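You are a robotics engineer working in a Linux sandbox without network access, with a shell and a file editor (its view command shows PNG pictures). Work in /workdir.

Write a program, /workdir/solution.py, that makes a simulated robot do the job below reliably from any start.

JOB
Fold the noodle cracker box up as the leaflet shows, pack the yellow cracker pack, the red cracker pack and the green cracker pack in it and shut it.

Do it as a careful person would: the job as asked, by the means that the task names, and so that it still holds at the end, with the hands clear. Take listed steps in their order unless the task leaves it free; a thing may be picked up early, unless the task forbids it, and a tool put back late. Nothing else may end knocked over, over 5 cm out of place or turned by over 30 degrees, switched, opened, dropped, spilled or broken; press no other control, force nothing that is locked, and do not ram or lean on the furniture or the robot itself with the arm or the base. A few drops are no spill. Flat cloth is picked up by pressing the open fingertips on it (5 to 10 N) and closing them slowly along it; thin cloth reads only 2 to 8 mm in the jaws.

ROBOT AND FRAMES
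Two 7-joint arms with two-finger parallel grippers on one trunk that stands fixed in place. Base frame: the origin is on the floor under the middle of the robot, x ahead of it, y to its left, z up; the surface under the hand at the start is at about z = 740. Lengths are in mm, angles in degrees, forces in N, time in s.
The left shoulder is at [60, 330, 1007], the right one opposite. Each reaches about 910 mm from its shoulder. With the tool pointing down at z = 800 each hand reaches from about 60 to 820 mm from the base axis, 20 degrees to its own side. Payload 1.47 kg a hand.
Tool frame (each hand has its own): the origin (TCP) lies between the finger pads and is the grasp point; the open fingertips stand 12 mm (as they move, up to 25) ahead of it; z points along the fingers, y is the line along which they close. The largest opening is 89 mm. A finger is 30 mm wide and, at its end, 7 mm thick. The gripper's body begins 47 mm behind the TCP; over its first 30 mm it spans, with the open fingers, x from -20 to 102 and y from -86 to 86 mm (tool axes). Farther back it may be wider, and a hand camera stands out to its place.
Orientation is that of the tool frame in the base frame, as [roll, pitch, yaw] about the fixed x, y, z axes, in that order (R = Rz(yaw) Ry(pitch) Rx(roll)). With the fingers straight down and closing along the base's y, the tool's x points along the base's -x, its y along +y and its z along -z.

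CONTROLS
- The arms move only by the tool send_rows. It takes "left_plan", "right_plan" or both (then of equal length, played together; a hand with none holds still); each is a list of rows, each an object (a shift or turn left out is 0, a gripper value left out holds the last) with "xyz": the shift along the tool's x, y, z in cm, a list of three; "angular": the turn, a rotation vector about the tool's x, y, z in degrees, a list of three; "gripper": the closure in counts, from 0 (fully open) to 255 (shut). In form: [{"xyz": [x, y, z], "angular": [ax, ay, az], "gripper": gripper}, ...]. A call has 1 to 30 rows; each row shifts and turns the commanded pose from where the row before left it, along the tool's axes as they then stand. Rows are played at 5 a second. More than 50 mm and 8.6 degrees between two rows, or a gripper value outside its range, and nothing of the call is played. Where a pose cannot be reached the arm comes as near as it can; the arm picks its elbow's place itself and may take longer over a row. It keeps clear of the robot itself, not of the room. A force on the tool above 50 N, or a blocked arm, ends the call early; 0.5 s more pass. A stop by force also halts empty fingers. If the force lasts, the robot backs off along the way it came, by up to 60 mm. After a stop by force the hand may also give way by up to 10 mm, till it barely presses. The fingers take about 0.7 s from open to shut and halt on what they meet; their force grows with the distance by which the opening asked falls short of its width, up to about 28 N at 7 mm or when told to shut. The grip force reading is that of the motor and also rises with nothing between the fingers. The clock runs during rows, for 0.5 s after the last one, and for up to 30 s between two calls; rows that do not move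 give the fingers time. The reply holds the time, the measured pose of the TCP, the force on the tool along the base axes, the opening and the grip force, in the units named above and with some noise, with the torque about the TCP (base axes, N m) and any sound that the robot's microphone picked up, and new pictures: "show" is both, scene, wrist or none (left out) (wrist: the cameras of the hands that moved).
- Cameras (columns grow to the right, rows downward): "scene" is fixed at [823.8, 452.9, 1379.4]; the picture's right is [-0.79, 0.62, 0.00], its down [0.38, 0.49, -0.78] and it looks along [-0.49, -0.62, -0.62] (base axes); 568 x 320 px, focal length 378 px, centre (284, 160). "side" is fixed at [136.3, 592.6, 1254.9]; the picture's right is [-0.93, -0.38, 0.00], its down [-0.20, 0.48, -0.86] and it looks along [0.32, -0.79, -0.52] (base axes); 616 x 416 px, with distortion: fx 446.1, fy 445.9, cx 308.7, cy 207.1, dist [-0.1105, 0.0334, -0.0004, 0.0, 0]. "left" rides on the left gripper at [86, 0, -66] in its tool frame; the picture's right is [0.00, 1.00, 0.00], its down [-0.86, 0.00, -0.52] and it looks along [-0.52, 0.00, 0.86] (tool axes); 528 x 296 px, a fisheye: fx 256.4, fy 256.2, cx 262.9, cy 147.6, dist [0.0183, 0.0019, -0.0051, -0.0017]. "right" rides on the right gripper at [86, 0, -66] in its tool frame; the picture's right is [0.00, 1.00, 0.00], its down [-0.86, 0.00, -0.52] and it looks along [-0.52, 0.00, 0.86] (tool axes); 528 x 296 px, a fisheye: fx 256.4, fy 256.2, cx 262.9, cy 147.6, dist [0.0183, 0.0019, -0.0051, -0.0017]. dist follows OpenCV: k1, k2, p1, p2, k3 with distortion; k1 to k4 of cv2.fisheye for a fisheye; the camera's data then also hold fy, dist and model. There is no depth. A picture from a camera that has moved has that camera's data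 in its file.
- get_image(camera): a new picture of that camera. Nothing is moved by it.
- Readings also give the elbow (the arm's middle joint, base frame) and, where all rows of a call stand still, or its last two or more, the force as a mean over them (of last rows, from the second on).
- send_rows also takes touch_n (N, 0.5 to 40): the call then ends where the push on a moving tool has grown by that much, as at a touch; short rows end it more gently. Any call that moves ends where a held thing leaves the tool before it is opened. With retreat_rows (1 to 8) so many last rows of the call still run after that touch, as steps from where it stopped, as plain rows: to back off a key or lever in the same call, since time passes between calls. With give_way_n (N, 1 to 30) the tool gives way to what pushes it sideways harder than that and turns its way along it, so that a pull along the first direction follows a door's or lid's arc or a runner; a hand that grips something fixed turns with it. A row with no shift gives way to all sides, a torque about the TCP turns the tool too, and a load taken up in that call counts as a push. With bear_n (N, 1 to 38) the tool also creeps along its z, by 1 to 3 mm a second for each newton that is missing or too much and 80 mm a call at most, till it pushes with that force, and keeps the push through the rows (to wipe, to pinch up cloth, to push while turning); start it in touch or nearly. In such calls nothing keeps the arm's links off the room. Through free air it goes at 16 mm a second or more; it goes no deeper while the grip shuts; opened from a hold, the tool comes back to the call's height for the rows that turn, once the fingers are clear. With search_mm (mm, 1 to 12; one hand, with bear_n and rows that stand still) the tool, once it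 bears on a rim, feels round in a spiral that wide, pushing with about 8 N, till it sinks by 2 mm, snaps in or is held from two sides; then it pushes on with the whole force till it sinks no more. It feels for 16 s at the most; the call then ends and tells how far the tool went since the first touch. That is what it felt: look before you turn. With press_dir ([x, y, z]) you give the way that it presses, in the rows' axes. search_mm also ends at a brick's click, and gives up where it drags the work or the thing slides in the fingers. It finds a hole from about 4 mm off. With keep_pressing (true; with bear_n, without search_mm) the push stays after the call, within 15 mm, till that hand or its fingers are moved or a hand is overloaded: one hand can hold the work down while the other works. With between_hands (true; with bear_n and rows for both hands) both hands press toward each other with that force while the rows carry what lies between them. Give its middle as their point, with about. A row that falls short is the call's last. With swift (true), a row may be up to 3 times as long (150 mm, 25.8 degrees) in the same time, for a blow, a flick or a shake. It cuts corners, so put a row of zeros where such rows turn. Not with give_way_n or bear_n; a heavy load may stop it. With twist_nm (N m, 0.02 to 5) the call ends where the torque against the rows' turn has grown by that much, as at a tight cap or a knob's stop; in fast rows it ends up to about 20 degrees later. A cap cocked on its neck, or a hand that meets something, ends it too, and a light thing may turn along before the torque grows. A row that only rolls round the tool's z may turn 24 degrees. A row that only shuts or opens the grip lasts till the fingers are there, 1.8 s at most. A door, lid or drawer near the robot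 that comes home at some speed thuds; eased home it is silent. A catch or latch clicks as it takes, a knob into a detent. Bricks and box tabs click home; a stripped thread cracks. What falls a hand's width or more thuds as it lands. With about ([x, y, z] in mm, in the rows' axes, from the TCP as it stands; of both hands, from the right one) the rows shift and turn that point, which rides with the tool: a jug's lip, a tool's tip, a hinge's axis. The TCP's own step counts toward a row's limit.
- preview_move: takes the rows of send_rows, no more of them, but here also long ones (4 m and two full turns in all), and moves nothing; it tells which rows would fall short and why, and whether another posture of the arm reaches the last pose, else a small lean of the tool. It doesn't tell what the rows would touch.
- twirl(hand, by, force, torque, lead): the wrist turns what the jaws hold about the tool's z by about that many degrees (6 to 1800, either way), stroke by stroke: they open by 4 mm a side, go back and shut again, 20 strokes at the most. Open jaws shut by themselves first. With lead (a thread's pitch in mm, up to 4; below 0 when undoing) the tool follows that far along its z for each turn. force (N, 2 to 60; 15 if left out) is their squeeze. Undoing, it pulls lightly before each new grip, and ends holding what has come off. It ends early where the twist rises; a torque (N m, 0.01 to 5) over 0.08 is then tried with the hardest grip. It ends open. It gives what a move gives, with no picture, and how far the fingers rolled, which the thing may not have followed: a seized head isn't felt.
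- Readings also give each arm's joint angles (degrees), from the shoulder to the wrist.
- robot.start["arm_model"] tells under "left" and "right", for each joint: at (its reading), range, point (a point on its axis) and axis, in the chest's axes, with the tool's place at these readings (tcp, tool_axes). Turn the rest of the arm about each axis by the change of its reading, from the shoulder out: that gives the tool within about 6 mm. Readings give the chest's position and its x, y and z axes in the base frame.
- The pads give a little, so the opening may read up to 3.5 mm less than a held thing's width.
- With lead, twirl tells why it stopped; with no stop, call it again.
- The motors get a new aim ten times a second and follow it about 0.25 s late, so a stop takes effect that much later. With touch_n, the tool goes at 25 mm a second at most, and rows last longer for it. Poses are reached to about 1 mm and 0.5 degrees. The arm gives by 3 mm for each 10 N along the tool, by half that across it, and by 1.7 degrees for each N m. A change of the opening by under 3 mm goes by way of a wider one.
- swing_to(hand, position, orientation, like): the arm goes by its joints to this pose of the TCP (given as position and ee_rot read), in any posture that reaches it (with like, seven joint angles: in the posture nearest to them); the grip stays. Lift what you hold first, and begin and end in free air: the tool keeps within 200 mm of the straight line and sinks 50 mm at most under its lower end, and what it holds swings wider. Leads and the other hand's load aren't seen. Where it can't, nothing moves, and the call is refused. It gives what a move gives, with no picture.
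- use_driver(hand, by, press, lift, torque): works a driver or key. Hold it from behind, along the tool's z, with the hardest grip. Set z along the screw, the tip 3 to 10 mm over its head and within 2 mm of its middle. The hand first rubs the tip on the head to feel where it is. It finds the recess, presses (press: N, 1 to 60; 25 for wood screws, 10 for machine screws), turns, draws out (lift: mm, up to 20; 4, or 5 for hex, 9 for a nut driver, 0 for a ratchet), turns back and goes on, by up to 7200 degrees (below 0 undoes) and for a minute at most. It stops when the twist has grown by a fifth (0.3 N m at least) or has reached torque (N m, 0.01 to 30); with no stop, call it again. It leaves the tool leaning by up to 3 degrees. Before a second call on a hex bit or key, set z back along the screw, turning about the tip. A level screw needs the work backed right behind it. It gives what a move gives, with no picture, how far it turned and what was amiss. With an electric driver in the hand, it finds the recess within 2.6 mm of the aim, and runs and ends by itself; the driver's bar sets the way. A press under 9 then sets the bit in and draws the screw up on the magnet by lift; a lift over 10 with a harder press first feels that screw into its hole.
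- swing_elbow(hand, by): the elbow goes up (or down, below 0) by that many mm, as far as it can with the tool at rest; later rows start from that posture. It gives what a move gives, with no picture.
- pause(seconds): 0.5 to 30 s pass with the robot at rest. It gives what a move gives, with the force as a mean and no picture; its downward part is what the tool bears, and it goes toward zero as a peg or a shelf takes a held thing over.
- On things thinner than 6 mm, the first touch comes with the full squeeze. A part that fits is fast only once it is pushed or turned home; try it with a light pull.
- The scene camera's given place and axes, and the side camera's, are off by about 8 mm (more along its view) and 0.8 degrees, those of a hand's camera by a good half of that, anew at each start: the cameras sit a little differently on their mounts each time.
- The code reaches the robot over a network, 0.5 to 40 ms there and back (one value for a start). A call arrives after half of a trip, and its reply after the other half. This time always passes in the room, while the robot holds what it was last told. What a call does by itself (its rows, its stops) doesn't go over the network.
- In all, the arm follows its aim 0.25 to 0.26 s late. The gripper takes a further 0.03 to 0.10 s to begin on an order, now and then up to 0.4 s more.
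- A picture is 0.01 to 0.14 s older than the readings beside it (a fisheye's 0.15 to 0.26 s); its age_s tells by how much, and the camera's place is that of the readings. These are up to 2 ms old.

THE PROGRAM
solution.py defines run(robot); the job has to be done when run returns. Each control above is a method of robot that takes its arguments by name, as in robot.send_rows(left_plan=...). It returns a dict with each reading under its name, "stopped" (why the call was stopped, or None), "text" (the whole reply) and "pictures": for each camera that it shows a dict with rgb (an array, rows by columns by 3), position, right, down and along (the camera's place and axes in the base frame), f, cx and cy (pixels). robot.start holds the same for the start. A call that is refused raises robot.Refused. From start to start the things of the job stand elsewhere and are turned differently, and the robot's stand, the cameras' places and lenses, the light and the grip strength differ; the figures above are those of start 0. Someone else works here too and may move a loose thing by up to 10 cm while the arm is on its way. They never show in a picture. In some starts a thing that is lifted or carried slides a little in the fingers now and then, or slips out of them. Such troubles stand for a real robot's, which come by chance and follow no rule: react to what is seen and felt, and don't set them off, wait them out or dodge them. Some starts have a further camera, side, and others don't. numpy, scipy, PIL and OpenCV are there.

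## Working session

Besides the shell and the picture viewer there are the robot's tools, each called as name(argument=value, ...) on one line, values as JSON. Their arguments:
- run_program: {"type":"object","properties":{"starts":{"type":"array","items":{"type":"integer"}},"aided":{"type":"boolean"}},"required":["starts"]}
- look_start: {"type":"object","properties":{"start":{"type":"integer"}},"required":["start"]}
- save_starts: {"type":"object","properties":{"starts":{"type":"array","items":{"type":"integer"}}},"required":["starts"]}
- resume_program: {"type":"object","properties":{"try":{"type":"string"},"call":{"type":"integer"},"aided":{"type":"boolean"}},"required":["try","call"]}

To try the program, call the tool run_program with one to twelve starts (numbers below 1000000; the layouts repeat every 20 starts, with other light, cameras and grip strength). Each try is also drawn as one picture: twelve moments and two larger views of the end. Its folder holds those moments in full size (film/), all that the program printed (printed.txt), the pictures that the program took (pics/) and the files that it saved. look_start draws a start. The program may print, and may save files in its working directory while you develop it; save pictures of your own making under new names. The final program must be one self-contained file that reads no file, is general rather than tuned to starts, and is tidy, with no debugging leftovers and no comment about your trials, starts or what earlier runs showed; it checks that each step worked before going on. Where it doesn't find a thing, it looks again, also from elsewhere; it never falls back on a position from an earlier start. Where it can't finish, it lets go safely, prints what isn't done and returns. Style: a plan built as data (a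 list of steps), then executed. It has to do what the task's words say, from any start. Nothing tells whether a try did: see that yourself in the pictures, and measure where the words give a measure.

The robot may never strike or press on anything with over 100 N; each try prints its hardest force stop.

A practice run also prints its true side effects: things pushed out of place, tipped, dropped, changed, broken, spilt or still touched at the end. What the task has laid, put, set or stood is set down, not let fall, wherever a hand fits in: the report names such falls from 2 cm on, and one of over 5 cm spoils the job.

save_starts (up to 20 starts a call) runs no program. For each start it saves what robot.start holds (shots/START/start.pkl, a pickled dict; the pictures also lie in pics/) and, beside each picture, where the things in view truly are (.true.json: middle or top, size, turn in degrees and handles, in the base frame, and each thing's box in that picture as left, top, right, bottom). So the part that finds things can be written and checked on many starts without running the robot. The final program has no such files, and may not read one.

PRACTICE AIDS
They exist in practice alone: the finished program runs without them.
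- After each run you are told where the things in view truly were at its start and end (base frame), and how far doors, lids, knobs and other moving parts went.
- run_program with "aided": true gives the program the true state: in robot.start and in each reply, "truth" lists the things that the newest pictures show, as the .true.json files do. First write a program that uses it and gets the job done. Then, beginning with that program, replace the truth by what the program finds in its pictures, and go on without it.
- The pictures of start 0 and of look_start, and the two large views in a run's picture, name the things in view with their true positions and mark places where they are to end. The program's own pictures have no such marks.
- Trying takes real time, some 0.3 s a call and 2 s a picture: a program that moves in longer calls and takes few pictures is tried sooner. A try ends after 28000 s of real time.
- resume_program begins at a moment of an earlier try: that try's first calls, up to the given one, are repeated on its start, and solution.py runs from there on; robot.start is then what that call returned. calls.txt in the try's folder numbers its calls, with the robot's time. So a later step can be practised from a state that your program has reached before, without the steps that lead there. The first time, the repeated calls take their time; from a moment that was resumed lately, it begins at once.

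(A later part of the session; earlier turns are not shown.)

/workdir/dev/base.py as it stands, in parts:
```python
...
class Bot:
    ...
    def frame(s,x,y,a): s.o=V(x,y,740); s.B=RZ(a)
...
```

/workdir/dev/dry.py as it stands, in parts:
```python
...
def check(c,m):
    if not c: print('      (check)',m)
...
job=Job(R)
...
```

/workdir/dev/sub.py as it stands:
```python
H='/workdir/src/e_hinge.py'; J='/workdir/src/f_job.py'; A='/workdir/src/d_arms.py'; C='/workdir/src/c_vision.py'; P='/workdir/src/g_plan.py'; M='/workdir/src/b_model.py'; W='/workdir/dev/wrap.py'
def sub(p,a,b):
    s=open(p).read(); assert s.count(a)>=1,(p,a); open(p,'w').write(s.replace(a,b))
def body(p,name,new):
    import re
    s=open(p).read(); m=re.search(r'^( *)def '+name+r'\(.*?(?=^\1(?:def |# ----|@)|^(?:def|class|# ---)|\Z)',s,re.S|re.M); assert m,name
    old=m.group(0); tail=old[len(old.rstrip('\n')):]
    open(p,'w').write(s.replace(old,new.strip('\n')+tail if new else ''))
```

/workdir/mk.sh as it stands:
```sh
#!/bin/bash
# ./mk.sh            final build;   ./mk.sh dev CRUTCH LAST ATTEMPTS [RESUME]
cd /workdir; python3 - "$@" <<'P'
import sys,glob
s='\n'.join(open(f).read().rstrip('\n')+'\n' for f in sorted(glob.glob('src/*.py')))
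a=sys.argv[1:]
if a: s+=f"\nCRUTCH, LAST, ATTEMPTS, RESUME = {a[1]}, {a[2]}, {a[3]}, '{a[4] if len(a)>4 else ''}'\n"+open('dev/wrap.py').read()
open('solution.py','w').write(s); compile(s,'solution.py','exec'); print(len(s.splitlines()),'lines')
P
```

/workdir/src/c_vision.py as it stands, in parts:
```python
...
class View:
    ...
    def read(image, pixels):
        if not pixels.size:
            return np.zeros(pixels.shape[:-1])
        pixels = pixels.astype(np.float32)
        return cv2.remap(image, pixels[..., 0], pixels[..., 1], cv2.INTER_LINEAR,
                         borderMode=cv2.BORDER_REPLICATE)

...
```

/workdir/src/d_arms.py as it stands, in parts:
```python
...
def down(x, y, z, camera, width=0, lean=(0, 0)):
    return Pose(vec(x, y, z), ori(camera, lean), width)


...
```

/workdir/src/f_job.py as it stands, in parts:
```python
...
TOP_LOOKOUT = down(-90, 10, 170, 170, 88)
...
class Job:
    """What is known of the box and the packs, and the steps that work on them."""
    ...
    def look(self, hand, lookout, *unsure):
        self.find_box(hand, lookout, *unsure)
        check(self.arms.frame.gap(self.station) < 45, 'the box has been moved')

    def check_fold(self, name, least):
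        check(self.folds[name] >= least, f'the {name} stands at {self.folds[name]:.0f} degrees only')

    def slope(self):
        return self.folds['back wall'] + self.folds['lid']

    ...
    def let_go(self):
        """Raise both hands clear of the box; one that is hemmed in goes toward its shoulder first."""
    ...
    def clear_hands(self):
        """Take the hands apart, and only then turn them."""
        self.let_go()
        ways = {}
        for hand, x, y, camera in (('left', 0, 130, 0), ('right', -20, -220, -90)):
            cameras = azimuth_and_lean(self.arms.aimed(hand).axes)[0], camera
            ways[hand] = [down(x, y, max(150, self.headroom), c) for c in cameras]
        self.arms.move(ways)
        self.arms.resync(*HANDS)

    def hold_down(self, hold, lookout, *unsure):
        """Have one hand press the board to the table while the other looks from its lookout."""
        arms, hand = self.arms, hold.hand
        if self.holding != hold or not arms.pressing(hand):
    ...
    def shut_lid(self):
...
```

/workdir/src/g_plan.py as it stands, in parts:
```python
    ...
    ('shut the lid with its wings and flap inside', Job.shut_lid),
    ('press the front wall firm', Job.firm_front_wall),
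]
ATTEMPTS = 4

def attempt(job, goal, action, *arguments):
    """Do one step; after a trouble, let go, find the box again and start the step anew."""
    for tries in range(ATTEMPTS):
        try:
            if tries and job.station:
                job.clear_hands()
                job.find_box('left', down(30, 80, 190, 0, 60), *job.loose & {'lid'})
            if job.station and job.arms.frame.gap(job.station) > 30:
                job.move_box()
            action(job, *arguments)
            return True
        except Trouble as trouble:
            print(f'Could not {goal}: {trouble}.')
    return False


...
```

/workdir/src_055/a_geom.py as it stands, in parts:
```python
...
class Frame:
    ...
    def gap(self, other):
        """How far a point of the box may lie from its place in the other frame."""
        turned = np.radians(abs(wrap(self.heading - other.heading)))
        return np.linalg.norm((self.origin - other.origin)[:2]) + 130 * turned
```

```bash
cd /workdir; cat > /tmp/e2.py <<'EOF'
exec(open('/workdir/dev/sub.py').read())
sub(J, '''        check(self.arms.frame.gap(self.station) < 45, 'the box has been moved')
''', '''        check(not self.displaced(45), 'the box has been moved')

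    def displaced(self, limit):
        """Whether the box is off its station; once the lid is down it may stay where it is."""
        return self.station and self.slope() < 110 and self.arms.frame.gap(self.station) > limit
''')
sub(P, '''            if job.station and job.arms.frame.gap(job.station) > 30:
''', '''            if job.displaced(30):
''')
sub(J, '''        self.let_go()
        self.look('left', down(70, 60, 150, 0, 70), 'far wing')
        self.clear_hands()
        self.look('right', TOP_LOOKOUT, 'near wing')
        for name, least in (('lid', 84), ('near wing', 75), ('far wing', 75)):
            check(self.seen[name] > least, f'the {name} has sprung out')
''', '''        self.let_go()

    def see_shut(self):
        self.look('left', down(70, 60, 150, 0, 70), 'far wing')
        self.clear_hands()
        self.look('right', TOP_LOOKOUT, 'near wing', 'lid')
        if self.slope() < 174:
            self.shut_lid()
        for name in ('near wing', 'far wing'):
            self.check_fold(name, 75)
''')
sub(P, '''    ('press the front wall firm', Job.firm_front_wall),
''', '''    ('press the front wall firm', Job.firm_front_wall),
    ('see that the box has stayed shut', Job.see_shut),
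''')
EOF
python3 /tmp/e2.py; python3 dev/dry.py 6 | grep -v '(check)'; OMP_NUM_THREADS=1 timeout 500 python3 dev/ev.py 055_start44,055_start49,055_start51,055_start55 'shut_lid|firm|attempt' -v | tail -40; cat dev/ev.py
```

```text
   close crease the near wing 136
   42s crease the near wing {'right': (153, 361)}
   close crease the flap 136
6 time 783 calls 529 pics 76
# offline evaluation of measure_box on logged views: python3 dev/ev.py RUNGLOB [where-regex] [-v]
import sys,re,collections,os
from multiprocessing import Pool
exec(open('/workdir/dev/vt.py').read())
SH=dict(zip(['near side','far side','near front ear','far front ear','front wall','wall top','inner wall','near back ear','far back ear','back wall','lid','near wing','far wing','flap'],'NS FS NFE FFE FW WT IW NBE FBE BW LID NW FWG FL'.split()))
def nominal(d):
    "what the reworked program would believe before this view"
    t=d['tf']; f=dict.fromkeys(PANELS,0.); un=d.get('unsure',())
    for n in SH:
        v=t[n] if n not in un else d['folds'][n]
        if 'side' in n: f[n]=90 if v>50 else 0
        elif n.endswith(' ear'): f[n]=88 if v>40 else -35 if t[PANELS[n].parent]>50 else 0
        elif 'wing' in n: f[n]=v if v>80 else 52 if v>35 else 0
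        elif n=='flap': f[n]=100 if v>50 else 0
        elif n in('back wall','lid'): f[n]=(v if t['back wall']>70 else {'back wall':33,'lid':20}[n]) if max(t['back wall'],t['lid'],d['folds']['back wall'])>15 else 0
    locked=t['front wall']>80 and t['wall top']>65
    if locked: f.update({'front wall':90,'wall top':78,'inner wall':102,'near front ear':90,'far front ear':90})
    elif t['front wall']>35: f.update({'front wall':52,'wall top':25,'inner wall':80})
    elif t['front wall']>12: f.update({'front wall':24,'wall top':3,'inner wall':68})
    elif t['inner wall']>45: f.update({'inner wall':77,'wall top':3})
    for n in SH:
        if f[n]==0 and 5<t[n]<35 and n in d['fresh'] and n not in ('wall top','back wall','lid') and not locked: f[n]=15
    loose=sorted(n for n in SH if f[n] and (n in d['loose'] or n in un) and not(locked and n in('near side','far side','near front ear','far front ear','wall top','inner wall')))
    return f,loose
def tag(run):
    out={}; k=None
    for l in open(f'/workdir/runs/{run}/log.txt'):
        if l.startswith('## '): k=l.split()[1]; c=0
        m=re.match(r'  V(\d+) [lr] share',l)
        if m: out[int(m.group(1))]=int(k)
    return out
def one(run):
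    try: D=load(run)
    except Exception: return []
    tg=tag(run); res=[]
    for d in D:
        if 'unsure' not in d or d['mount'] is None or d['T'] is None: continue
        k=tg.get(d['i'],-1); key=f"{k:02d}{d['hand'][0]}{'*' if d['unsure'] else ' '}"
        if not re.search(PAT,key) or (k==16 and run[:3]=='051'): continue
        f,loose=nominal(d); un=[n for n in d['unsure'] if n in loose and n!='back wall']; t0=time.time()
        fit=measure_box(d['view'],d['F'].moved(*JIT*np.random.RandomState(d['i']).randn(2),0,0),f,loose,un)
        e=np.r_[d['T'].from_base(fit.frame.origin)[:2],wrap(fit.frame.heading-d['T'].heading)]
        res.append((key,run,d['i'],e,fit.share,fit.count,{n:(fit.folds[n],d['tf'][n],n in d['fresh']) for n in un},time.time()-t0))
    return res
if __name__=='__main__':
    runs=[os.path.basename(r) for g in sys.argv[1].split(',') for r in sorted(glob.glob(f'/workdir/runs/{g}_start*'))]
    PAT=sys.argv[2] if len(sys.argv)>2 else ''; JIT=float(os.environ.get('JIT',0)); cv2.setNumThreads(1)
    R=sum(Pool(2).map(one,runs),[]); G=collections.defaultdict(list)
    for r in R: G[r[0]].append(r)
    for k in sorted(G) if '-q' not in sys.argv else ():
        g=G[k]; e=np.array([r[3] for r in g]); s=np.array([r[4] for r in g]); fe=[v[0]-v[1] for r in g for v in r[6].values()]
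        print(k,f'n{len(g):3d} mean',e.mean(0).round(1),'max',abs(e).max(0).round(1),f'share {s.min():.2f}/{np.median(s):.2f} cnt{min(r[5] for r in g)} {max(r[7] for r in g):.1f}s',f'fold {min(fe):.0f}..{max(fe):.0f}' if fe else '')
    e=np.array([r[3] for r in R]); print('ALL',len(R),'rms',np.sqrt((e**2).mean(0)),'>2.5:',(abs(e[:,:2]).max(1)>2.5).sum(),'>4:',(abs(e[:,:2]).max(1)>4).sum(),'share<.6:',sum(r[4]<.6 for r in R),'mean share',np.mean([r[4] for r in R]).round(3),'fold>7:',sum(abs(v[0]-v[1])>7 for r in R for v in r[6].values()))
    if '-v' in sys.argv:
        for r in R:
            if abs(r[3][:2]).max()>3 or abs(r[3][2])>1.5 or r[4]<0.6 or any(abs(v[0]-v[1])>7 for v in r[6].values()): print(r[0],r[1],r[2],r[3].round(1),f'{r[4]:.2f} n{r[5]}',' '.join(f"{SH[n]}{v[0]:.0f}({v[1]:.0f}{'' if v[2] else '?'})" for n,v in r[6].items()))/workdir/dev/ev.py:53: RuntimeWarning: Mean of empty slice.
  e=np.array([r[3] for r in R]); print('ALL',len(R),'rms',np.sqrt((e**2).mean(0)),'>2.5:',(abs(e[:,:2]).max(1)>2.5).sum(),'>4:',(abs(e[:,:2]).max(1)>4).sum(),'share<.6:',sum(r[4]<.6 for r in R),'mean share',np.mean([r[4] for r in R]).round(3),'fold>7:',sum(abs(v[0]-v[1])>7 for r in R for v in r[6].values()))
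numpy/_core/_methods.py:144: RuntimeWarning: invalid value encountered in scalar divide
  ret = ret.dtype.type(ret / rcount)
Traceback (most recent call last):
  File "/workdir/dev/ev.py", line 53, in <module>
    e=np.array([r[3] for r in R]); print('ALL',len(R),'rms',np.sqrt((e**2).mean(0)),'>2.5:',(abs(e[:,:2]).max(1)>2.5).sum(),'>4:',(abs(e[:,:2]).max(1)>4).sum(),'share<.6:',sum(r[4]<.6 for r in R),'mean share',np.mean([r[4] for r in R]).round(3),'fold>7:',sum(abs(v[0]-v[1])>7 for r in R for v in r[6].values()))
                                                                                                 ~^^^^^^
IndexError: too many indices for array: array is 1-dimensional, but 2 were indexed
```

```bash
cd /workdir; ./mk.sh dev 0 99 4
```

```text
1809 lines
```

run_program(starts=[46,52,22,113,49,51,55,54,21,28,36,39], aided=true)

```text
start 46: the program ran to its end; ended at 315 s after 235 calls; force stops 0; side effects: none; picture: runs/056_start46/film.png
truly, at the start (base frame, mm): noodle cracker box middle [472.0, -82.0, 741.0], turned 170.0 degrees; yellow cracker pack middle [319.0, 173.0, 750.0], turned 17.0 degrees; noodle cracker box inside top [471.0, -83.0, 743.0], turned 170.0 degrees; red cracker pack middle [379.0, 285.0, 750.0], turned -4.0 degrees; green cracker pack middle [598.0, 301.0, 750.0], turned -51.0 degrees; bamboo slat middle [405.0, 392.0, 756.0], turned 0.0 degrees; bamboo slat middle [405.0, 446.0, 756.0], turned 0.0 degrees; dowel cap middle [550.0, 430.0, 749.0], turned 90.0 degrees; bamboo slat middle [405.0, 500.0, 756.0], turned 0.0 degrees; dowel cap middle [550.0, 485.0, 749.0], turned 90.0 degrees; dowel cap middle [605.0, 430.0, 749.0], turned 90.0 degrees; noodle cracker box back wall middle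 [452.0, -191.0, 741.0], turned to -0.0 degrees (shut 90.0, open 0.0); bamboo slat middle [405.0, 554.0, 756.0], turned 0.0 degrees; noodle cracker box right side middle [348.0, -59.0, 741.0], turned to 0.0 degrees (shut 90.0, open 0.0); dowel cap middle [605.0, 485.0, 749.0], turned 90.0 degrees; noodle cracker box right back ear middle [329.0, -168.0, 741.0], turned to 0.0 degrees (shut 90.0, open 0.0)
truly, at the end (base frame, mm): noodle cracker box middle [395.0, -101.0, 741.0], turned -173.0 degrees; yellow cracker pack middle [319.0, 173.0, 750.0], turned 17.0 degrees; noodle cracker box inside top [395.0, -102.0, 743.0], turned -173.0 degrees; red cracker pack middle [379.0, 285.0, 750.0], turned -4.0 degrees; green cracker pack middle [598.0, 301.0, 750.0], turned -51.0 degrees; noodle cracker box left front ear middle [500.0, 22.0, 763.0], turned to -28.7 degrees (shut 90.0, open 0.0); noodle cracker box left side middle [499.0, -88.0, 765.0], turned to 80.8 degrees (shut 90.0, open 0.0); noodle cracker box back wall middle [408.0, -211.0, 741.0], turned to 0.0 degrees (shut 90.0, open 0.0); noodle cracker box left back ear middle [526.0, -192.0, 763.0], turned to -30.1 degrees (shut 90.0, open 0.0); noodle cracker box right side middle [292.0, -113.0, 766.0], turned to 83.8 degrees (shut 90.0, open 0.0); noodle cracker box right back ear middle [290.0, -220.0, 764.0], turned to -34.0 degrees (shut 90.0, open 0.0); noodle cracker box front wall middle [381.0, 9.0, 742.0], turned to 0.1 degrees (shut 90.0, open 0.0); noodle cracker box lid middle [421.0, -315.0, 741.0], turned to -0.0 degrees (shut 90.0, open 0.0); noodle cracker box wall top middle [378.0, 36.0, 742.0], turned to -0.0 degrees (shut 90.0, open 0.0); noodle cracker box inner wall middle [374.0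, 63.0, 742.0], turned to 0.0 degrees (shut 90.0, open 0.0); box leaflet middle [728.0, -107.0, 873.0], turned -98.0 degrees
truly, parts that move: noodle cracker box back wall turns from 90 (shut) to 0 (open) degrees: -0 at the start, -0.1 to 0.2 on the way, 0 at the end; noodle cracker box right side turns from 90 (shut) to 0 (open) degrees: 0 at the start, -0.1 to 156.3 on the way, 83.8 at the end; noodle cracker box right back ear turns from 90 (shut) to 0 (open) degrees: 0 at the start, -64.1 to 0.1 on the way, -34 at the end; noodle cracker box front wall turns from 90 (shut) to 0 (open) degrees: -0 at the start, -0.1 to 0.1 on the way, 0.1 at the end; noodle cracker box left side turns from 90 (shut) to 0 (open) degrees: 0 at the start, 0 to 156.8 on the way, 80.8 at the end; noodle cracker box left back ear turns from 90 (shut) to 0 (open) degrees: 0 at the start, -64.7 to 0.2 on the way, -30.1 at the end; noodle cracker box wall top turns from 90 (shut) to 0 (open) degrees: -0 at the start, -0 to -0 on the way, -0 at the end; noodle cracker box right front ear turns from 90 (shut) to 0 (open) degrees: -0 at the start, -64.1 to 1 on the way, -34 at the end

start 52: the program ran to its end; ended at 354 s after 278 calls; force stops 0; side effects: none; picture: runs/056_start52/film.png
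truly, at the start (base frame, mm): noodle cracker box middle [395.0, -134.0, 741.0], turned 177.0 degrees; yellow cracker pack middle [407.0, 103.0, 750.0], turned -6.0 degrees; noodle cracker box inside top [394.0, -135.0, 743.0], turned 177.0 degrees; red cracker pack middle [406.0, 223.0, 750.0], turned 162.0 degrees; green cracker pack middle [589.0, 224.0, 750.0], turned 23.0 degrees; noodle cracker box left side middle [520.0, -141.0, 741.0], turned to 0.0 degrees (shut 90.0, open 0.0); noodle cracker box front wall middle [401.0, -23.0, 741.0], turned to -0.0 degrees (shut 90.0, open 0.0); bamboo slat middle [405.0, 342.0, 756.0], turned 0.0 degrees; noodle cracker box left front ear middle [527.0, -29.0, 741.0], turned to -0.0 degrees (shut 90.0, open 0.0); noodle cracker box wall top middle [403.0, 4.0, 741.0], turned to -0.0 degrees (shut 90.0, open 0.0); noodle cracker box back wall middle [388.0, -244.0, 741.0], turned to -0.0 degrees (shut 90.0, open 0.0); noodle cracker box left back ear middle [513.0, -251.0, 741.0], turned to 0.0 degrees (shut 90.0, open 0.0); noodle cracker box inner wall middle [405.0, 31.0, 741.0], turned to -0.0 degrees (shut 90.0, open 0.0); bamboo slat middle [405.0, 396.0, 756.0], turned 0.0 degrees; noodle cracker box right side middle [269.0, -126.0, 741.0], turned to 0.0 degrees (shut 90.0, open 0.0); noodle cracker box right front ear middle [276.0, -14.0, 741.0], turned to -0.0 degrees (shut 90.0, open 0.0)
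truly, at the end (base frame, mm): noodle cracker box middle [400.0, -162.0, 741.0], turned -173.0 degrees; yellow cracker pack middle [407.0, 103.0, 750.0], turned -6.0 degrees; noodle cracker box inside top [400.0, -164.0, 743.0], turned -173.0 degrees; red cracker pack middle [406.0, 223.0, 750.0], turned 162.0 degrees; green cracker pack middle [589.0, 224.0, 750.0], turned 23.0 degrees; noodle cracker box right front ear middle [266.0, -71.0, 763.0], turned to -33.8 degrees (shut 90.0, open 0.0); noodle cracker box right side middle [296.0, -175.0, 765.0], turned to 81.9 degrees (shut 90.0, open 0.0); noodle cracker box back wall middle [414.0, -272.0, 742.0], turned to 0.1 degrees (shut 90.0, open 0.0); noodle cracker box left side middle [502.0, -149.0, 766.0], turned to 86.8 degrees (shut 90.0, open 0.0); noodle cracker box left back ear middle [530.0, -252.0, 765.0], turned to -33.7 degrees (shut 90.0, open 0.0); noodle cracker box right back ear middle [294.0, -282.0, 763.0], turned to -34.0 degrees (shut 90.0, open 0.0); noodle cracker box left front ear middle [462.0, -69.0, 767.0], turned to 88.6 degrees (shut 90.0, open 0.0); noodle cracker box front wall middle [386.0, -52.0, 742.0], turned to 0.1 degrees (shut 90.0, open 0.0); noodle cracker box lid middle [427.0, -376.0, 742.0], turned to -0.1 degrees (shut 90.0, open 0.0); noodle cracker box wall top middle [382.0, -25.0, 742.0], turned to 0.2 degrees (shut 90.0, open 0.0); noodle cracker box inner wall middle [379.0, 2.0, 742.0], turned to 0.2 degrees (shut 90.0, open 0.0)
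truly, parts that move: noodle cracker box left side turns from 90 (shut) to 0 (open) degrees: 0 at the start, -0.1 to 157.7 on the way, 86.8 at the end; noodle cracker box front wall turns from 90 (shut) to 0 (open) degrees: -0 at the start, -0 to 0.4 on the way, 0.1 at the end; noodle cracker box left front ear turns from 90 (shut) to 0 (open) degrees: -0 at the start, -68.2 to 164.5 on the way, 88.6 at the end; noodle cracker box wall top turns from 90 (shut) to 0 (open) degrees: -0 at the start, -0 to 0.3 on the way, 0.2 at the end; noodle cracker box back wall turns from 90 (shut) to 0 (open) degrees: -0 at the start, -0.1 to 0.3 on the way, 0.1 at the end; noodle cracker box left back ear turns from 90 (shut) to 0 (open) degrees: 0 at the start, -68.2 to 0.3 on the way, -33.7 at the end; noodle cracker box inner wall turns from 90 (shut) to 0 (open) degrees: -0 at the start, -0 to 0.3 on the way, 0.2 at the end; noodle cracker box right side turns from 90 (shut) to 0 (open) degrees: 0 at the start, -0.1 to 156.7 on the way, 81.9 at the end

start 22: the program ran to its end; ended at 325 s after 232 calls; force stops 0; side effects: none; picture: runs/056_start22/film.png
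truly, at the start (base frame, mm): noodle cracker box middle [431.0, -72.0, 741.0], turned -174.0 degrees; yellow cracker pack middle [332.0, 180.0, 750.0], turned -6.0 degrees; noodle cracker box inside top [431.0, -73.0, 743.0], turned -174.0 degrees; red cracker pack middle [356.0, 298.0, 750.0], turned -158.0 degrees; green cracker pack middle [537.0, 257.0, 750.0], turned 62.0 degrees; box leaflet middle [712.0, -77.0, 873.0], turned -93.0 degrees; bamboo slat middle [405.0, 392.0, 756.0], turned 0.0 degrees; noodle cracker box left side middle [556.0, -58.0, 741.0], turned to 0.0 degrees (shut 90.0, open 0.0); noodle cracker box left back ear middle [567.0, -168.0, 741.0], turned to 0.0 degrees (shut 90.0, open 0.0); bamboo slat middle [405.0, 446.0, 756.0], turned 0.0 degrees; noodle cracker box back wall middle [443.0, -182.0, 741.0], turned to -0.0 degrees (shut 90.0, open 0.0); dowel cap middle [550.0, 430.0, 749.0], turned 90.0 degrees; bamboo slat middle [405.0, 500.0, 756.0], turned 0.0 degrees; dowel cap middle [550.0, 485.0, 749.0], turned 90.0 degrees; dowel cap middle [605.0, 430.0, 749.0], turned 90.0 degrees; noodle cracker box left front ear middle [543.0, 54.0, 741.0], turned to -0.0 degrees (shut 90.0, open 0.0)
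truly, at the end (base frame, mm): noodle cracker box middle [393.0, -97.0, 741.0], turned -173.0 degrees; yellow cracker pack middle [332.0, 180.0, 750.0], turned -6.0 degrees; noodle cracker box inside top [394.0, -99.0, 743.0], turned -173.0 degrees; red cracker pack middle [356.0, 298.0, 750.0], turned -158.0 degrees; green cracker pack middle [537.0, 257.0, 750.0], turned 62.0 degrees; noodle cracker box right front ear middle [260.0, -6.0, 763.0], turned to -36.0 degrees (shut 90.0, open 0.0); noodle cracker box back wall middle [407.0, -207.0, 742.0], turned to 0.1 degrees (shut 90.0, open 0.0); noodle cracker box right side middle [290.0, -110.0, 766.0], turned to 83.5 degrees (shut 90.0, open 0.0); noodle cracker box left side middle [494.0, -84.0, 766.0], turned to 91.4 degrees (shut 90.0, open 0.0); noodle cracker box left back ear middle [522.0, -186.0, 766.0], turned to -35.9 degrees (shut 90.0, open 0.0); noodle cracker box right back ear middle [288.0, -216.0, 764.0], turned to -36.1 degrees (shut 90.0, open 0.0); noodle cracker box left front ear middle [454.0, -5.0, 765.0], turned to 89.9 degrees (shut 90.0, open 0.0); noodle cracker box front wall middle [379.0, 13.0, 742.0], turned to 0.1 degrees (shut 90.0, open 0.0); noodle cracker box lid middle [421.0, -311.0, 742.0], turned to -0.1 degrees (shut 90.0, open 0.0); noodle cracker box wall top middle [376.0, 40.0, 742.0], turned to -0.2 degrees (shut 90.0, open 0.0); noodle cracker box inner wall middle [373.0, 67.0, 742.0], turned to 0.2 degrees (shut 90.0, open 0.0)
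truly, parts that move: noodle cracker box left side turns from 90 (shut) to 0 (open) degrees: 0 at the start, 0 to 157.9 on the way, 91.4 at the end; noodle cracker box left back ear turns from 90 (shut) to 0 (open) degrees: 0 at the start, -68.9 to 0.1 on the way, -35.9 at the end; noodle cracker box back wall turns from 90 (shut) to 0 (open) degrees: -0 at the start, -0.1 to 0.3 on the way, 0.1 at the end; noodle cracker box left front ear turns from 90 (shut) to 0 (open) degrees: -0 at the start, -69 to 167 on the way, 89.9 at the end; noodle cracker box front wall turns from 90 (shut) to 0 (open) degrees: -0 at the start, -0 to 0.1 on the way, 0.1 at the end; noodle cracker box left lid wing turns from 90 (shut) to 0 (open) degrees: 0 at the start, 0 to 0 on the way, 0 at the end; noodle cracker box lid turns from 90 (shut) to 0 (open) degrees: 0 at the start, -0.3 to 0 on the way, -0.1 at the end; noodle cracker box wall top turns from 90 (shut) to 0 (open) degrees: -0 at the start, -0.2 to -0 on the way, -0.2 at the end

start 113: the program ran to its end; ended at 330 s after 247 calls; force stops 0; side effects: none; picture: runs/056_start113/film.png
truly, at the start (base frame, mm): noodle cracker box middle [404.0, -216.0, 741.0], turned -158.0 degrees; yellow cracker pack middle [351.0, 81.0, 750.0], turned 90.0 degrees; noodle cracker box inside top [404.0, -217.0, 743.0], turned -158.0 degrees; red cracker pack middle [474.0, 85.0, 750.0], turned -102.0 degrees; green cracker pack middle [282.0, 88.0, 750.0], turned -91.0 degrees; bamboo slat middle [405.0, 192.0, 756.0], turned 0.0 degrees; bamboo slat middle [405.0, 246.0, 756.0], turned 0.0 degrees; dowel cap middle [550.0, 230.0, 749.0], turned 90.0 degrees; noodle cracker box left front ear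 middle [477.0, -64.0, 741.0], turned to -0.0 degrees (shut 90.0, open 0.0); bamboo slat middle [405.0, 300.0, 756.0], turned 0.0 degrees; dowel cap middle [605.0, 230.0, 749.0], turned 90.0 degrees; dowel cap middle [550.0, 285.0, 749.0], turned 90.0 degrees; noodle cracker box inner wall middle [341.0, -63.0, 741.0], turned to -0.0 degrees (shut 90.0, open 0.0); noodle cracker box wall top middle [351.0, -88.0, 741.0], turned to -0.0 degrees (shut 90.0, open 0.0); dowel cap middle [605.0, 285.0, 749.0], turned 90.0 degrees; noodle cracker box front wall middle [362.0, -113.0, 741.0], turned to -0.0 degrees (shut 90.0, open 0.0)
truly, at the end (base frame, mm): noodle cracker box middle [399.0, -219.0, 741.0], turned -172.0 degrees; yellow cracker pack middle [351.0, 81.0, 750.0], turned 90.0 degrees; noodle cracker box inside top [399.0, -220.0, 743.0], turned -172.0 degrees; red cracker pack middle [474.0, 85.0, 750.0], turned -102.0 degrees; green cracker pack middle [282.0, 88.0, 750.0], turned -91.0 degrees; noodle cracker box right front ear middle [264.0, -129.0, 763.0], turned to -33.7 degrees (shut 90.0, open 0.0); noodle cracker box right side middle [295.0, -233.0, 765.0], turned to 82.4 degrees (shut 90.0, open 0.0); noodle cracker box back wall middle [414.0, -328.0, 742.0], turned to 0.1 degrees (shut 90.0, open 0.0); noodle cracker box left side middle [498.0, -205.0, 766.0], turned to 91.9 degrees (shut 90.0, open 0.0); noodle cracker box left back ear middle [528.0, -307.0, 766.0], turned to -34.5 degrees (shut 90.0, open 0.0); noodle cracker box right back ear middle [295.0, -340.0, 763.0], turned to -33.8 degrees (shut 90.0, open 0.0); noodle cracker box left front ear middle [458.0, -126.0, 765.0], turned to 89.7 degrees (shut 90.0, open 0.0); noodle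 cracker box front wall middle [384.0, -109.0, 742.0], turned to 0.2 degrees (shut 90.0, open 0.0); noodle cracker box lid middle [428.0, -433.0, 742.0], turned to -0.1 degrees (shut 90.0, open 0.0); noodle cracker box wall top middle [380.0, -82.0, 742.0], turned to 0.0 degrees (shut 90.0, open 0.0); noodle cracker box inner wall middle [376.0, -55.0, 742.0], turned to 0.0 degrees (shut 90.0, open 0.0)
truly, parts that move: noodle cracker box left front ear turns from 90 (shut) to 0 (open) degrees: -0 at the start, -68.5 to 167 on the way, 89.7 at the end; noodle cracker box inner wall turns from 90 (shut) to 0 (open) degrees: -0 at the start, -0 to -0 on the way, 0 at the end; noodle cracker box wall top turns from 90 (shut) to 0 (open) degrees: -0 at the start, -0 to -0 on the way, 0 at the end; noodle cracker box front wall turns from 90 (shut) to 0 (open) degrees: -0 at the start, -0 to 0.2 on the way, 0.2 at the end; noodle cracker box back wall turns from 90 (shut) to 0 (open) degrees: -0 at the start, -0 to 0.3 on the way, 0.1 at the end; noodle cracker box right side turns from 90 (shut) to 0 (open) degrees: 0 at the start, 0 to 156.5 on the way, 82.4 at the end; noodle cracker box right back ear turns from 90 (shut) to 0 (open) degrees: 0 at the start, -64.5 to 0.2 on the way, -33.8 at the end; noodle cracker box left side turns from 90 (shut) to 0 (open) degrees: 0 at the start, 0 to 157.8 on the way, 91.9 at the end

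start 49: the program ran to its end; ended at 300 s after 222 calls; force stops 0; side effects: none; picture: runs/056_start49/film.png
truly, at the start (base frame, mm): noodle cracker box middle [413.0, -184.0, 741.0], turned 158.0 degrees; yellow cracker pack middle [324.0, 42.0, 750.0], turned 26.0 degrees; noodle cracker box inside top [412.0, -186.0, 743.0], turned 158.0 degrees; red cracker pack middle [296.0, 214.0, 750.0], turned -11.0 degrees; green cracker pack middle [497.0, 177.0, 750.0], turned 52.0 degrees; noodle cracker box left back ear middle [487.0, -334.0, 741.0], turned to 0.0 degrees (shut 90.0, open 0.0); noodle cracker box left side middle [529.0, -232.0, 741.0], turned to 0.0 degrees (shut 90.0, open 0.0); noodle cracker box back wall middle [371.0, -287.0, 741.0], turned to -0.0 degrees (shut 90.0, open 0.0); noodle cracker box left lid wing middle [437.0, -431.0, 741.0], turned to 0.0 degrees (shut 90.0, open 0.0); noodle cracker box lid middle [331.0, -385.0, 741.0], turned to 0.0 degrees (shut 90.0, open 0.0); box leaflet middle [721.0, -199.0, 873.0], turned -74.0 degrees; noodle cracker box left front ear middle [571.0, -128.0, 741.0], turned to -0.0 degrees (shut 90.0, open 0.0); noodle cracker box front wall middle [455.0, -82.0, 741.0], turned to -0.0 degrees (shut 90.0, open 0.0); noodle cracker box right back ear middle [255.0, -239.0, 741.0], turned to 0.0 degrees (shut 90.0, open 0.0); noodle cracker box right side middle [296.0, -137.0, 741.0], turned to 0.0 degrees (shut 90.0, open 0.0); noodle cracker box wall top middle [465.0, -56.0, 741.0], turned to -0.0 degrees (shut 90.0, open 0.0)
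truly, at the end (base frame, mm): noodle cracker box middle [397.0, -234.0, 741.0], turned -173.0 degrees; yellow cracker pack middle [324.0, 42.0, 750.0], turned 26.0 degrees; noodle cracker box inside top [397.0, -236.0, 743.0], turned -173.0 degrees; red cracker pack middle [296.0, 214.0, 750.0], turned -11.0 degrees; green cracker pack middle [497.0, 177.0, 750.0], turned 52.0 degrees; noodle cracker box left front ear middle [502.0, -112.0, 763.0], turned to -30.6 degrees (shut 90.0, open 0.0); noodle cracker box left side middle [501.0, -221.0, 765.0], turned to 81.6 degrees (shut 90.0, open 0.0); noodle cracker box back wall middle [410.0, -344.0, 742.0], turned to 0.0 degrees (shut 90.0, open 0.0); noodle cracker box left back ear middle [527.0, -325.0, 763.0], turned to -31.1 degrees (shut 90.0, open 0.0); noodle cracker box right side middle [294.0, -246.0, 766.0], turned to 85.4 degrees (shut 90.0, open 0.0); noodle cracker box right back ear middle [290.0, -352.0, 764.0], turned to -36.7 degrees (shut 90.0, open 0.0); box leaflet middle [721.0, -199.0, 873.0], turned -74.0 degrees; noodle cracker box lid middle [423.0, -449.0, 742.0], turned to -0.0 degrees (shut 90.0, open 0.0); noodle cracker box front wall middle [383.0, -124.0, 742.0], turned to 0.1 degrees (shut 90.0, open 0.0); noodle cracker box wall top middle [380.0, -97.0, 742.0], turned to 0.0 degrees (shut 90.0, open 0.0); noodle cracker box inner wall middle [377.0, -70.0, 742.0], turned to 0.0 degrees (shut 90.0, open 0.0)
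truly, parts that move: noodle cracker box left back ear turns from 90 (shut) to 0 (open) degrees: 0 at the start, -67.1 to 0.5 on the way, -31.1 at the end; noodle cracker box left side turns from 90 (shut) to 0 (open) degrees: 0 at the start, 0 to 157.6 on the way, 81.6 at the end; noodle cracker box back wall turns from 90 (shut) to 0 (open) degrees: -0 at the start, -0 to 0.2 on the way, 0 at the end; noodle cracker box left lid wing turns from 90 (shut) to 0 (open) degrees: 0 at the start, 0 to 0 on the way, 0 at the end; noodle cracker box lid turns from 90 (shut) to 0 (open) degrees: 0 at the start, -0.1 to 0 on the way, -0 at the end; noodle cracker box left front ear turns from 90 (shut) to 0 (open) degrees: -0 at the start, -67.2 to 0.1 on the way, -30.6 at the end; noodle cracker box front wall turns from 90 (shut) to 0 (open) degrees: -0 at the start, -0 to 0.1 on the way, 0.1 at the end; noodle cracker box right back ear turns from 90 (shut) to 0 (open) degrees: 0 at the start, -68.4 to 0.2 on the way, -36.7 at the end

start 51: the program ran to its end; ended at 1376 s after 943 calls; force stops 0; side effects: none; picture: runs/056_start51/film.png
truly, at the start (base frame, mm): noodle cracker box middle [437.0, -174.0, 741.0], turned 170.0 degrees; yellow cracker pack middle [398.0, 75.0, 750.0], turned -178.0 degrees; noodle cracker box inside top [436.0, -176.0, 743.0], turned 170.0 degrees; red cracker pack middle [385.0, 222.0, 750.0], turned 165.0 degrees; green cracker pack middle [568.0, 142.0, 750.0], turned 18.0 degrees; bamboo slat middle [405.0, 292.0, 756.0], turned 0.0 degrees; bamboo slat middle [405.0, 346.0, 756.0], turned 0.0 degrees; noodle cracker box back wall middle [418.0, -283.0, 741.0], turned to -0.0 degrees (shut 90.0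, open 0.0); dowel cap middle [550.0, 330.0, 749.0], turned 90.0 degrees; noodle cracker box right side middle [313.0, -152.0, 741.0], turned to 0.0 degrees (shut 90.0, open 0.0); noodle cracker box inner wall middle [465.0, -11.0, 741.0], turned to -0.0 degrees (shut 90.0, open 0.0); noodle cracker box front wall middle [456.0, -65.0, 741.0], turned to -0.0 degrees (shut 90.0, open 0.0); noodle cracker box left side middle [561.0, -196.0, 741.0], turned to 0.0 degrees (shut 90.0, open 0.0); noodle cracker box right back ear middle [294.0, -261.0, 741.0], turned to 0.0 degrees (shut 90.0, open 0.0); bamboo slat middle [405.0, 400.0, 756.0], turned 0.0 degrees; noodle cracker box wall top middle [461.0, -38.0, 741.0], turned to -0.0 degrees (shut 90.0, open 0.0)
truly, at the end (base frame, mm): noodle cracker box middle [368.0, 114.0, 741.0], turned -175.0 degrees; yellow cracker pack middle [315.0, 123.0, 753.0], turned 95.0 degrees; noodle cracker box inside top [369.0, 112.0, 743.0], turned -175.0 degrees; red cracker pack middle [425.0, 116.0, 753.0], turned 91.0 degrees; green cracker pack middle [369.0, 112.0, 753.0], turned 94.0 degrees; noodle cracker box lid middle [369.0, 109.0, 796.0], turned to 84.8 degrees (shut 90.0, open 0.0); noodle cracker box wall top middle [361.0, 197.0, 790.0], turned to 75.4 degrees (shut 90.0, open 0.0); noodle cracker box lid flap middle [362.0, 188.0, 783.0], turned to 100.1 degrees (shut 90.0, open 0.0); noodle cracker box inner wall middle [362.0, 193.0, 768.0], turned to 103.5 degrees (shut 90.0, open 0.0); noodle cracker box right lid wing middle [271.0, 106.0, 778.0], turned to 88.0 degrees (shut 90.0, open 0.0); noodle cracker box front wall middle [361.0, 200.0, 766.0], turned to 89.6 degrees (shut 90.0, open 0.0); noodle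 cracker box right front ear middle [290.0, 191.0, 765.0], turned to 89.6 degrees (shut 90.0, open 0.0); noodle cracker box left lid wing middle [466.0, 122.0, 778.0], turned to 88.3 degrees (shut 90.0, open 0.0); noodle cracker box right side middle [268.0, 105.0, 766.0], turned to 90.4 degrees (shut 90.0, open 0.0); noodle cracker box left front ear middle [433.0, 203.0, 765.0], turned to 89.6 degrees (shut 90.0, open 0.0); bamboo slat middle [405.0, 292.0, 756.0], turned 0.0 degrees
truly, parts that move: noodle cracker box back wall turns from 90 (shut) to 0 (open) degrees: -0 at the start, -1.6 to 90.5 on the way, 90.5 at the end; noodle cracker box right side turns from 90 (shut) to 0 (open) degrees: 0 at the start, 0 to 157.8 on the way, 90.4 at the end; noodle cracker box inner wall turns from 90 (shut) to 0 (open) degrees: -0 at the start, -0 to 140.8 on the way, 103.5 at the end; noodle cracker box front wall turns from 90 (shut) to 0 (open) degrees: -0 at the start, -0.1 to 90.7 on the way, 89.6 at the end; noodle cracker box left side turns from 90 (shut) to 0 (open) degrees: 0 at the start, 0 to 158.1 on the way, 91 at the end; noodle cracker box right back ear turns from 90 (shut) to 0 (open) degrees: 0 at the start, -68.9 to 163.8 on the way, 89.9 at the end; noodle cracker box wall top turns from 90 (shut) to 0 (open) degrees: -0 at the start, -0.5 to 85.2 on the way, 75.4 at the end; noodle cracker box left back ear turns from 90 (shut) to 0 (open) degrees: 0 at the start, -69.5 to 164.9 on the way, 90 at the end

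start 55: the program ran to its end; ended at 335 s after 249 calls; force stops 0; side effects: none; picture: runs/056_start55/film.png
truly, at the start (base frame, mm): noodle cracker box middle [499.0, -191.0, 741.0], turned 173.0 degrees; yellow cracker pack middle [431.0, 118.0, 750.0], turned 27.0 degrees; noodle cracker box inside top [498.0, -192.0, 743.0], turned 173.0 degrees; red cracker pack middle [444.0, 223.0, 750.0], turned 10.0 degrees; green cracker pack middle [588.0, 81.0, 750.0], turned -61.0 degrees; noodle cracker box right side middle [374.0, -176.0, 741.0], turned to 0.0 degrees (shut 90.0, open 0.0); noodle cracker box right back ear middle [361.0, -286.0, 741.0], turned to 0.0 degrees (shut 90.0, open 0.0); noodle cracker box back wall middle [486.0, -301.0, 741.0], turned to -0.0 degrees (shut 90.0, open 0.0); noodle cracker box right front ear middle [387.0, -65.0, 741.0], turned to -0.0 degrees (shut 90.0, open 0.0); noodle cracker box front wall middle [511.0, -81.0, 741.0], turned to -0.0 degrees (shut 90.0, open 0.0); bamboo slat middle [405.0, 292.0, 756.0], turned 0.0 degrees; noodle cracker box wall top middle [515.0, -53.0, 741.0], turned to -0.0 degrees (shut 90.0, open 0.0); noodle cracker box inner wall middle [518.0, -27.0, 741.0], turned to -0.0 degrees (shut 90.0, open 0.0); noodle cracker box right lid wing middle [358.0, -395.0, 741.0], turned to 0.0 degrees (shut 90.0, open 0.0); noodle cracker box left side middle [623.0, -205.0, 741.0], turned to 0.0 degrees (shut 90.0, open 0.0); bamboo slat middle [405.0, 346.0, 756.0], turned 0.0 degrees
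truly, at the end (base frame, mm): noodle cracker box middle [390.0, -161.0, 741.0], turned -175.0 degrees; yellow cracker pack middle [431.0, 118.0, 750.0], turned 27.0 degrees; noodle cracker box inside top [390.0, -163.0, 743.0], turned -175.0 degrees; red cracker pack middle [444.0, 223.0, 750.0], turned 10.0 degrees; green cracker pack middle [588.0, 81.0, 750.0], turned -61.0 degrees; noodle cracker box right front ear middle [260.0, -65.0, 763.0], turned to -36.9 degrees (shut 90.0, open 0.0); noodle cracker box right side middle [286.0, -170.0, 765.0], turned to 83.1 degrees (shut 90.0, open 0.0); noodle cracker box back wall middle [399.0, -272.0, 742.0], turned to 0.1 degrees (shut 90.0, open 0.0); noodle cracker box left side middle [491.0, -153.0, 766.0], turned to 91.3 degrees (shut 90.0, open 0.0); noodle cracker box left back ear middle [514.0, -257.0, 766.0], turned to -34.3 degrees (shut 90.0, open 0.0); noodle cracker box right back ear middle [279.0, -276.0, 763.0], turned to -36.9 degrees (shut 90.0, open 0.0); noodle cracker box left front ear middle [455.0, -73.0, 765.0], turned to 90.2 degrees (shut 90.0, open 0.0); noodle cracker box front wall middle [381.0, -51.0, 742.0], turned to 0.2 degrees (shut 90.0, open 0.0); noodle cracker box lid middle [408.0, -377.0, 742.0], turned to -0.2 degrees (shut 90.0, open 0.0); noodle cracker box wall top middle [378.0, -24.0, 742.0], turned to 0.0 degrees (shut 90.0, open 0.0); noodle cracker box inner wall middle [376.0, 3.0, 742.0], turned to -0.1 degrees (shut 90.0, open 0.0)
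truly, parts that move: noodle cracker box right side turns from 90 (shut) to 0 (open) degrees: 0 at the start, -0.1 to 157.8 on the way, 83.1 at the end; noodle cracker box right back ear turns from 90 (shut) to 0 (open) degrees: 0 at the start, -68.8 to 1.2 on the way, -36.9 at the end; noodle cracker box back wall turns from 90 (shut) to 0 (open) degrees: -0 at the start, -0 to 0.3 on the way, 0.1 at the end; noodle cracker box right front ear turns from 90 (shut) to 0 (open) degrees: -0 at the start, -68.9 to 0.4 on the way, -36.9 at the end; noodle cracker box front wall turns from 90 (shut) to 0 (open) degrees: -0 at the start, -0.1 to 0.2 on the way, 0.2 at the end; noodle cracker box wall top turns from 90 (shut) to 0 (open) degrees: -0 at the start, -0 to 0.1 on the way, 0 at the end; noodle cracker box inner wall turns from 90 (shut) to 0 (open) degrees: -0 at the start, -0.1 to 0.2 on the way, -0.1 at the end; noodle cracker box right lid wing turns from 90 (shut) to 0 (open) degrees: 0 at the start, 0 to 0.1 on the way, 0.1 at the end

start 54: the program ran to its end; ended at 349 s after 264 calls; force stops 0; side effects: none; picture: runs/056_start54/film.png
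truly, at the start (base frame, mm): noodle cracker box middle [487.0, -130.0, 741.0], turned 171.0 degrees; yellow cracker pack middle [330.0, 119.0, 750.0], turned -5.0 degrees; noodle cracker box inside top [486.0, -132.0, 743.0], turned 171.0 degrees; red cracker pack middle [374.0, 245.0, 750.0], turned 128.0 degrees; green cracker pack middle [598.0, 181.0, 750.0], turned -95.0 degrees; bamboo slat middle [405.0, 342.0, 756.0], turned 0.0 degrees; bamboo slat middle [405.0, 396.0, 756.0], turned 0.0 degrees; dowel cap middle [550.0, 380.0, 749.0], turned 90.0 degrees; bamboo slat middle [405.0, 450.0, 756.0], turned 0.0 degrees; noodle cracker box right side middle [362.0, -112.0, 741.0], turned to 0.0 degrees (shut 90.0, open 0.0); dowel cap middle [550.0, 435.0, 749.0], turned 90.0 degrees; noodle cracker box back wall middle [470.0, -240.0, 741.0], turned to -0.0 degrees (shut 90.0, open 0.0); dowel cap middle [605.0, 380.0, 749.0], turned 90.0 degrees; noodle cracker box right back ear middle [346.0, -221.0, 741.0], turned to 0.0 degrees (shut 90.0, open 0.0); bamboo slat middle [405.0, 504.0, 756.0], turned 0.0 degrees; dowel cap middle [605.0, 435.0, 749.0], turned 90.0 degrees
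truly, at the end (base frame, mm): noodle cracker box middle [397.0, -139.0, 741.0], turned -173.0 degrees; yellow cracker pack middle [330.0, 119.0, 750.0], turned -5.0 degrees; noodle cracker box inside top [397.0, -141.0, 743.0], turned -173.0 degrees; red cracker pack middle [374.0, 245.0, 750.0], turned 128.0 degrees; green cracker pack middle [598.0, 181.0, 750.0], turned -95.0 degrees; noodle cracker box right front ear middle [265.0, -46.0, 763.0], turned to -32.1 degrees (shut 90.0, open 0.0); noodle cracker box right side middle [293.0, -151.0, 765.0], turned to 82.7 degrees (shut 90.0, open 0.0); noodle cracker box back wall middle [409.0, -249.0, 742.0], turned to 0.1 degrees (shut 90.0, open 0.0); noodle cracker box left side middle [498.0, -127.0, 766.0], turned to 89.0 degrees (shut 90.0, open 0.0); noodle cracker box left back ear middle [526.0, -229.0, 765.0], turned to -37.4 degrees (shut 90.0, open 0.0); noodle cracker box right back ear middle [291.0, -258.0, 763.0], turned to -32.3 degrees (shut 90.0, open 0.0); noodle cracker box left front ear middle [459.0, -48.0, 766.0], turned to 89.8 degrees (shut 90.0, open 0.0); noodle cracker box front wall middle [384.0, -29.0, 742.0], turned to 0.2 degrees (shut 90.0, open 0.0); noodle cracker box lid middle [422.0, -354.0, 742.0], turned to -0.1 degrees (shut 90.0, open 0.0); noodle cracker box wall top middle [381.0, -2.0, 742.0], turned to -0.0 degrees (shut 90.0, open 0.0); noodle cracker box inner wall middle [378.0, 25.0, 742.0], turned to -0.0 degrees (shut 90.0, open 0.0)
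truly, parts that move: noodle cracker box right side turns from 90 (shut) to 0 (open) degrees: 0 at the start, 0 to 155.4 on the way, 82.7 at the end; noodle cracker box back wall turns from 90 (shut) to 0 (open) degrees: -0 at the start, -0 to 0.3 on the way, 0.1 at the end; noodle cracker box right back ear turns from 90 (shut) to 0 (open) degrees: 0 at the start, -61.2 to 0.3 on the way, -32.3 at the end; noodle cracker box front wall turns from 90 (shut) to 0 (open) degrees: -0 at the start, -0 to 0.2 on the way, 0.2 at the end; noodle cracker box right front ear turns from 90 (shut) to 0 (open) degrees: -0 at the start, -61.2 to 0.5 on the way, -32.1 at the end; noodle cracker box left side turns from 90 (shut) to 0 (open) degrees: 0 at the start, 0 to 158.4 on the way, 89 at the end; noodle cracker box wall top turns from 90 (shut) to 0 (open) degrees: -0 at the start, -0 to -0 on the way, -0 at the end; noodle cracker box lid turns from 90 (shut) to 0 (open) degrees: 0 at the start, -0.3 to 0 on the way, -0.1 at the end

start 21: the program ran to its end; ended at 906 s after 674 calls; force stops 0; side effects: none; picture: runs/056_start21/film.png
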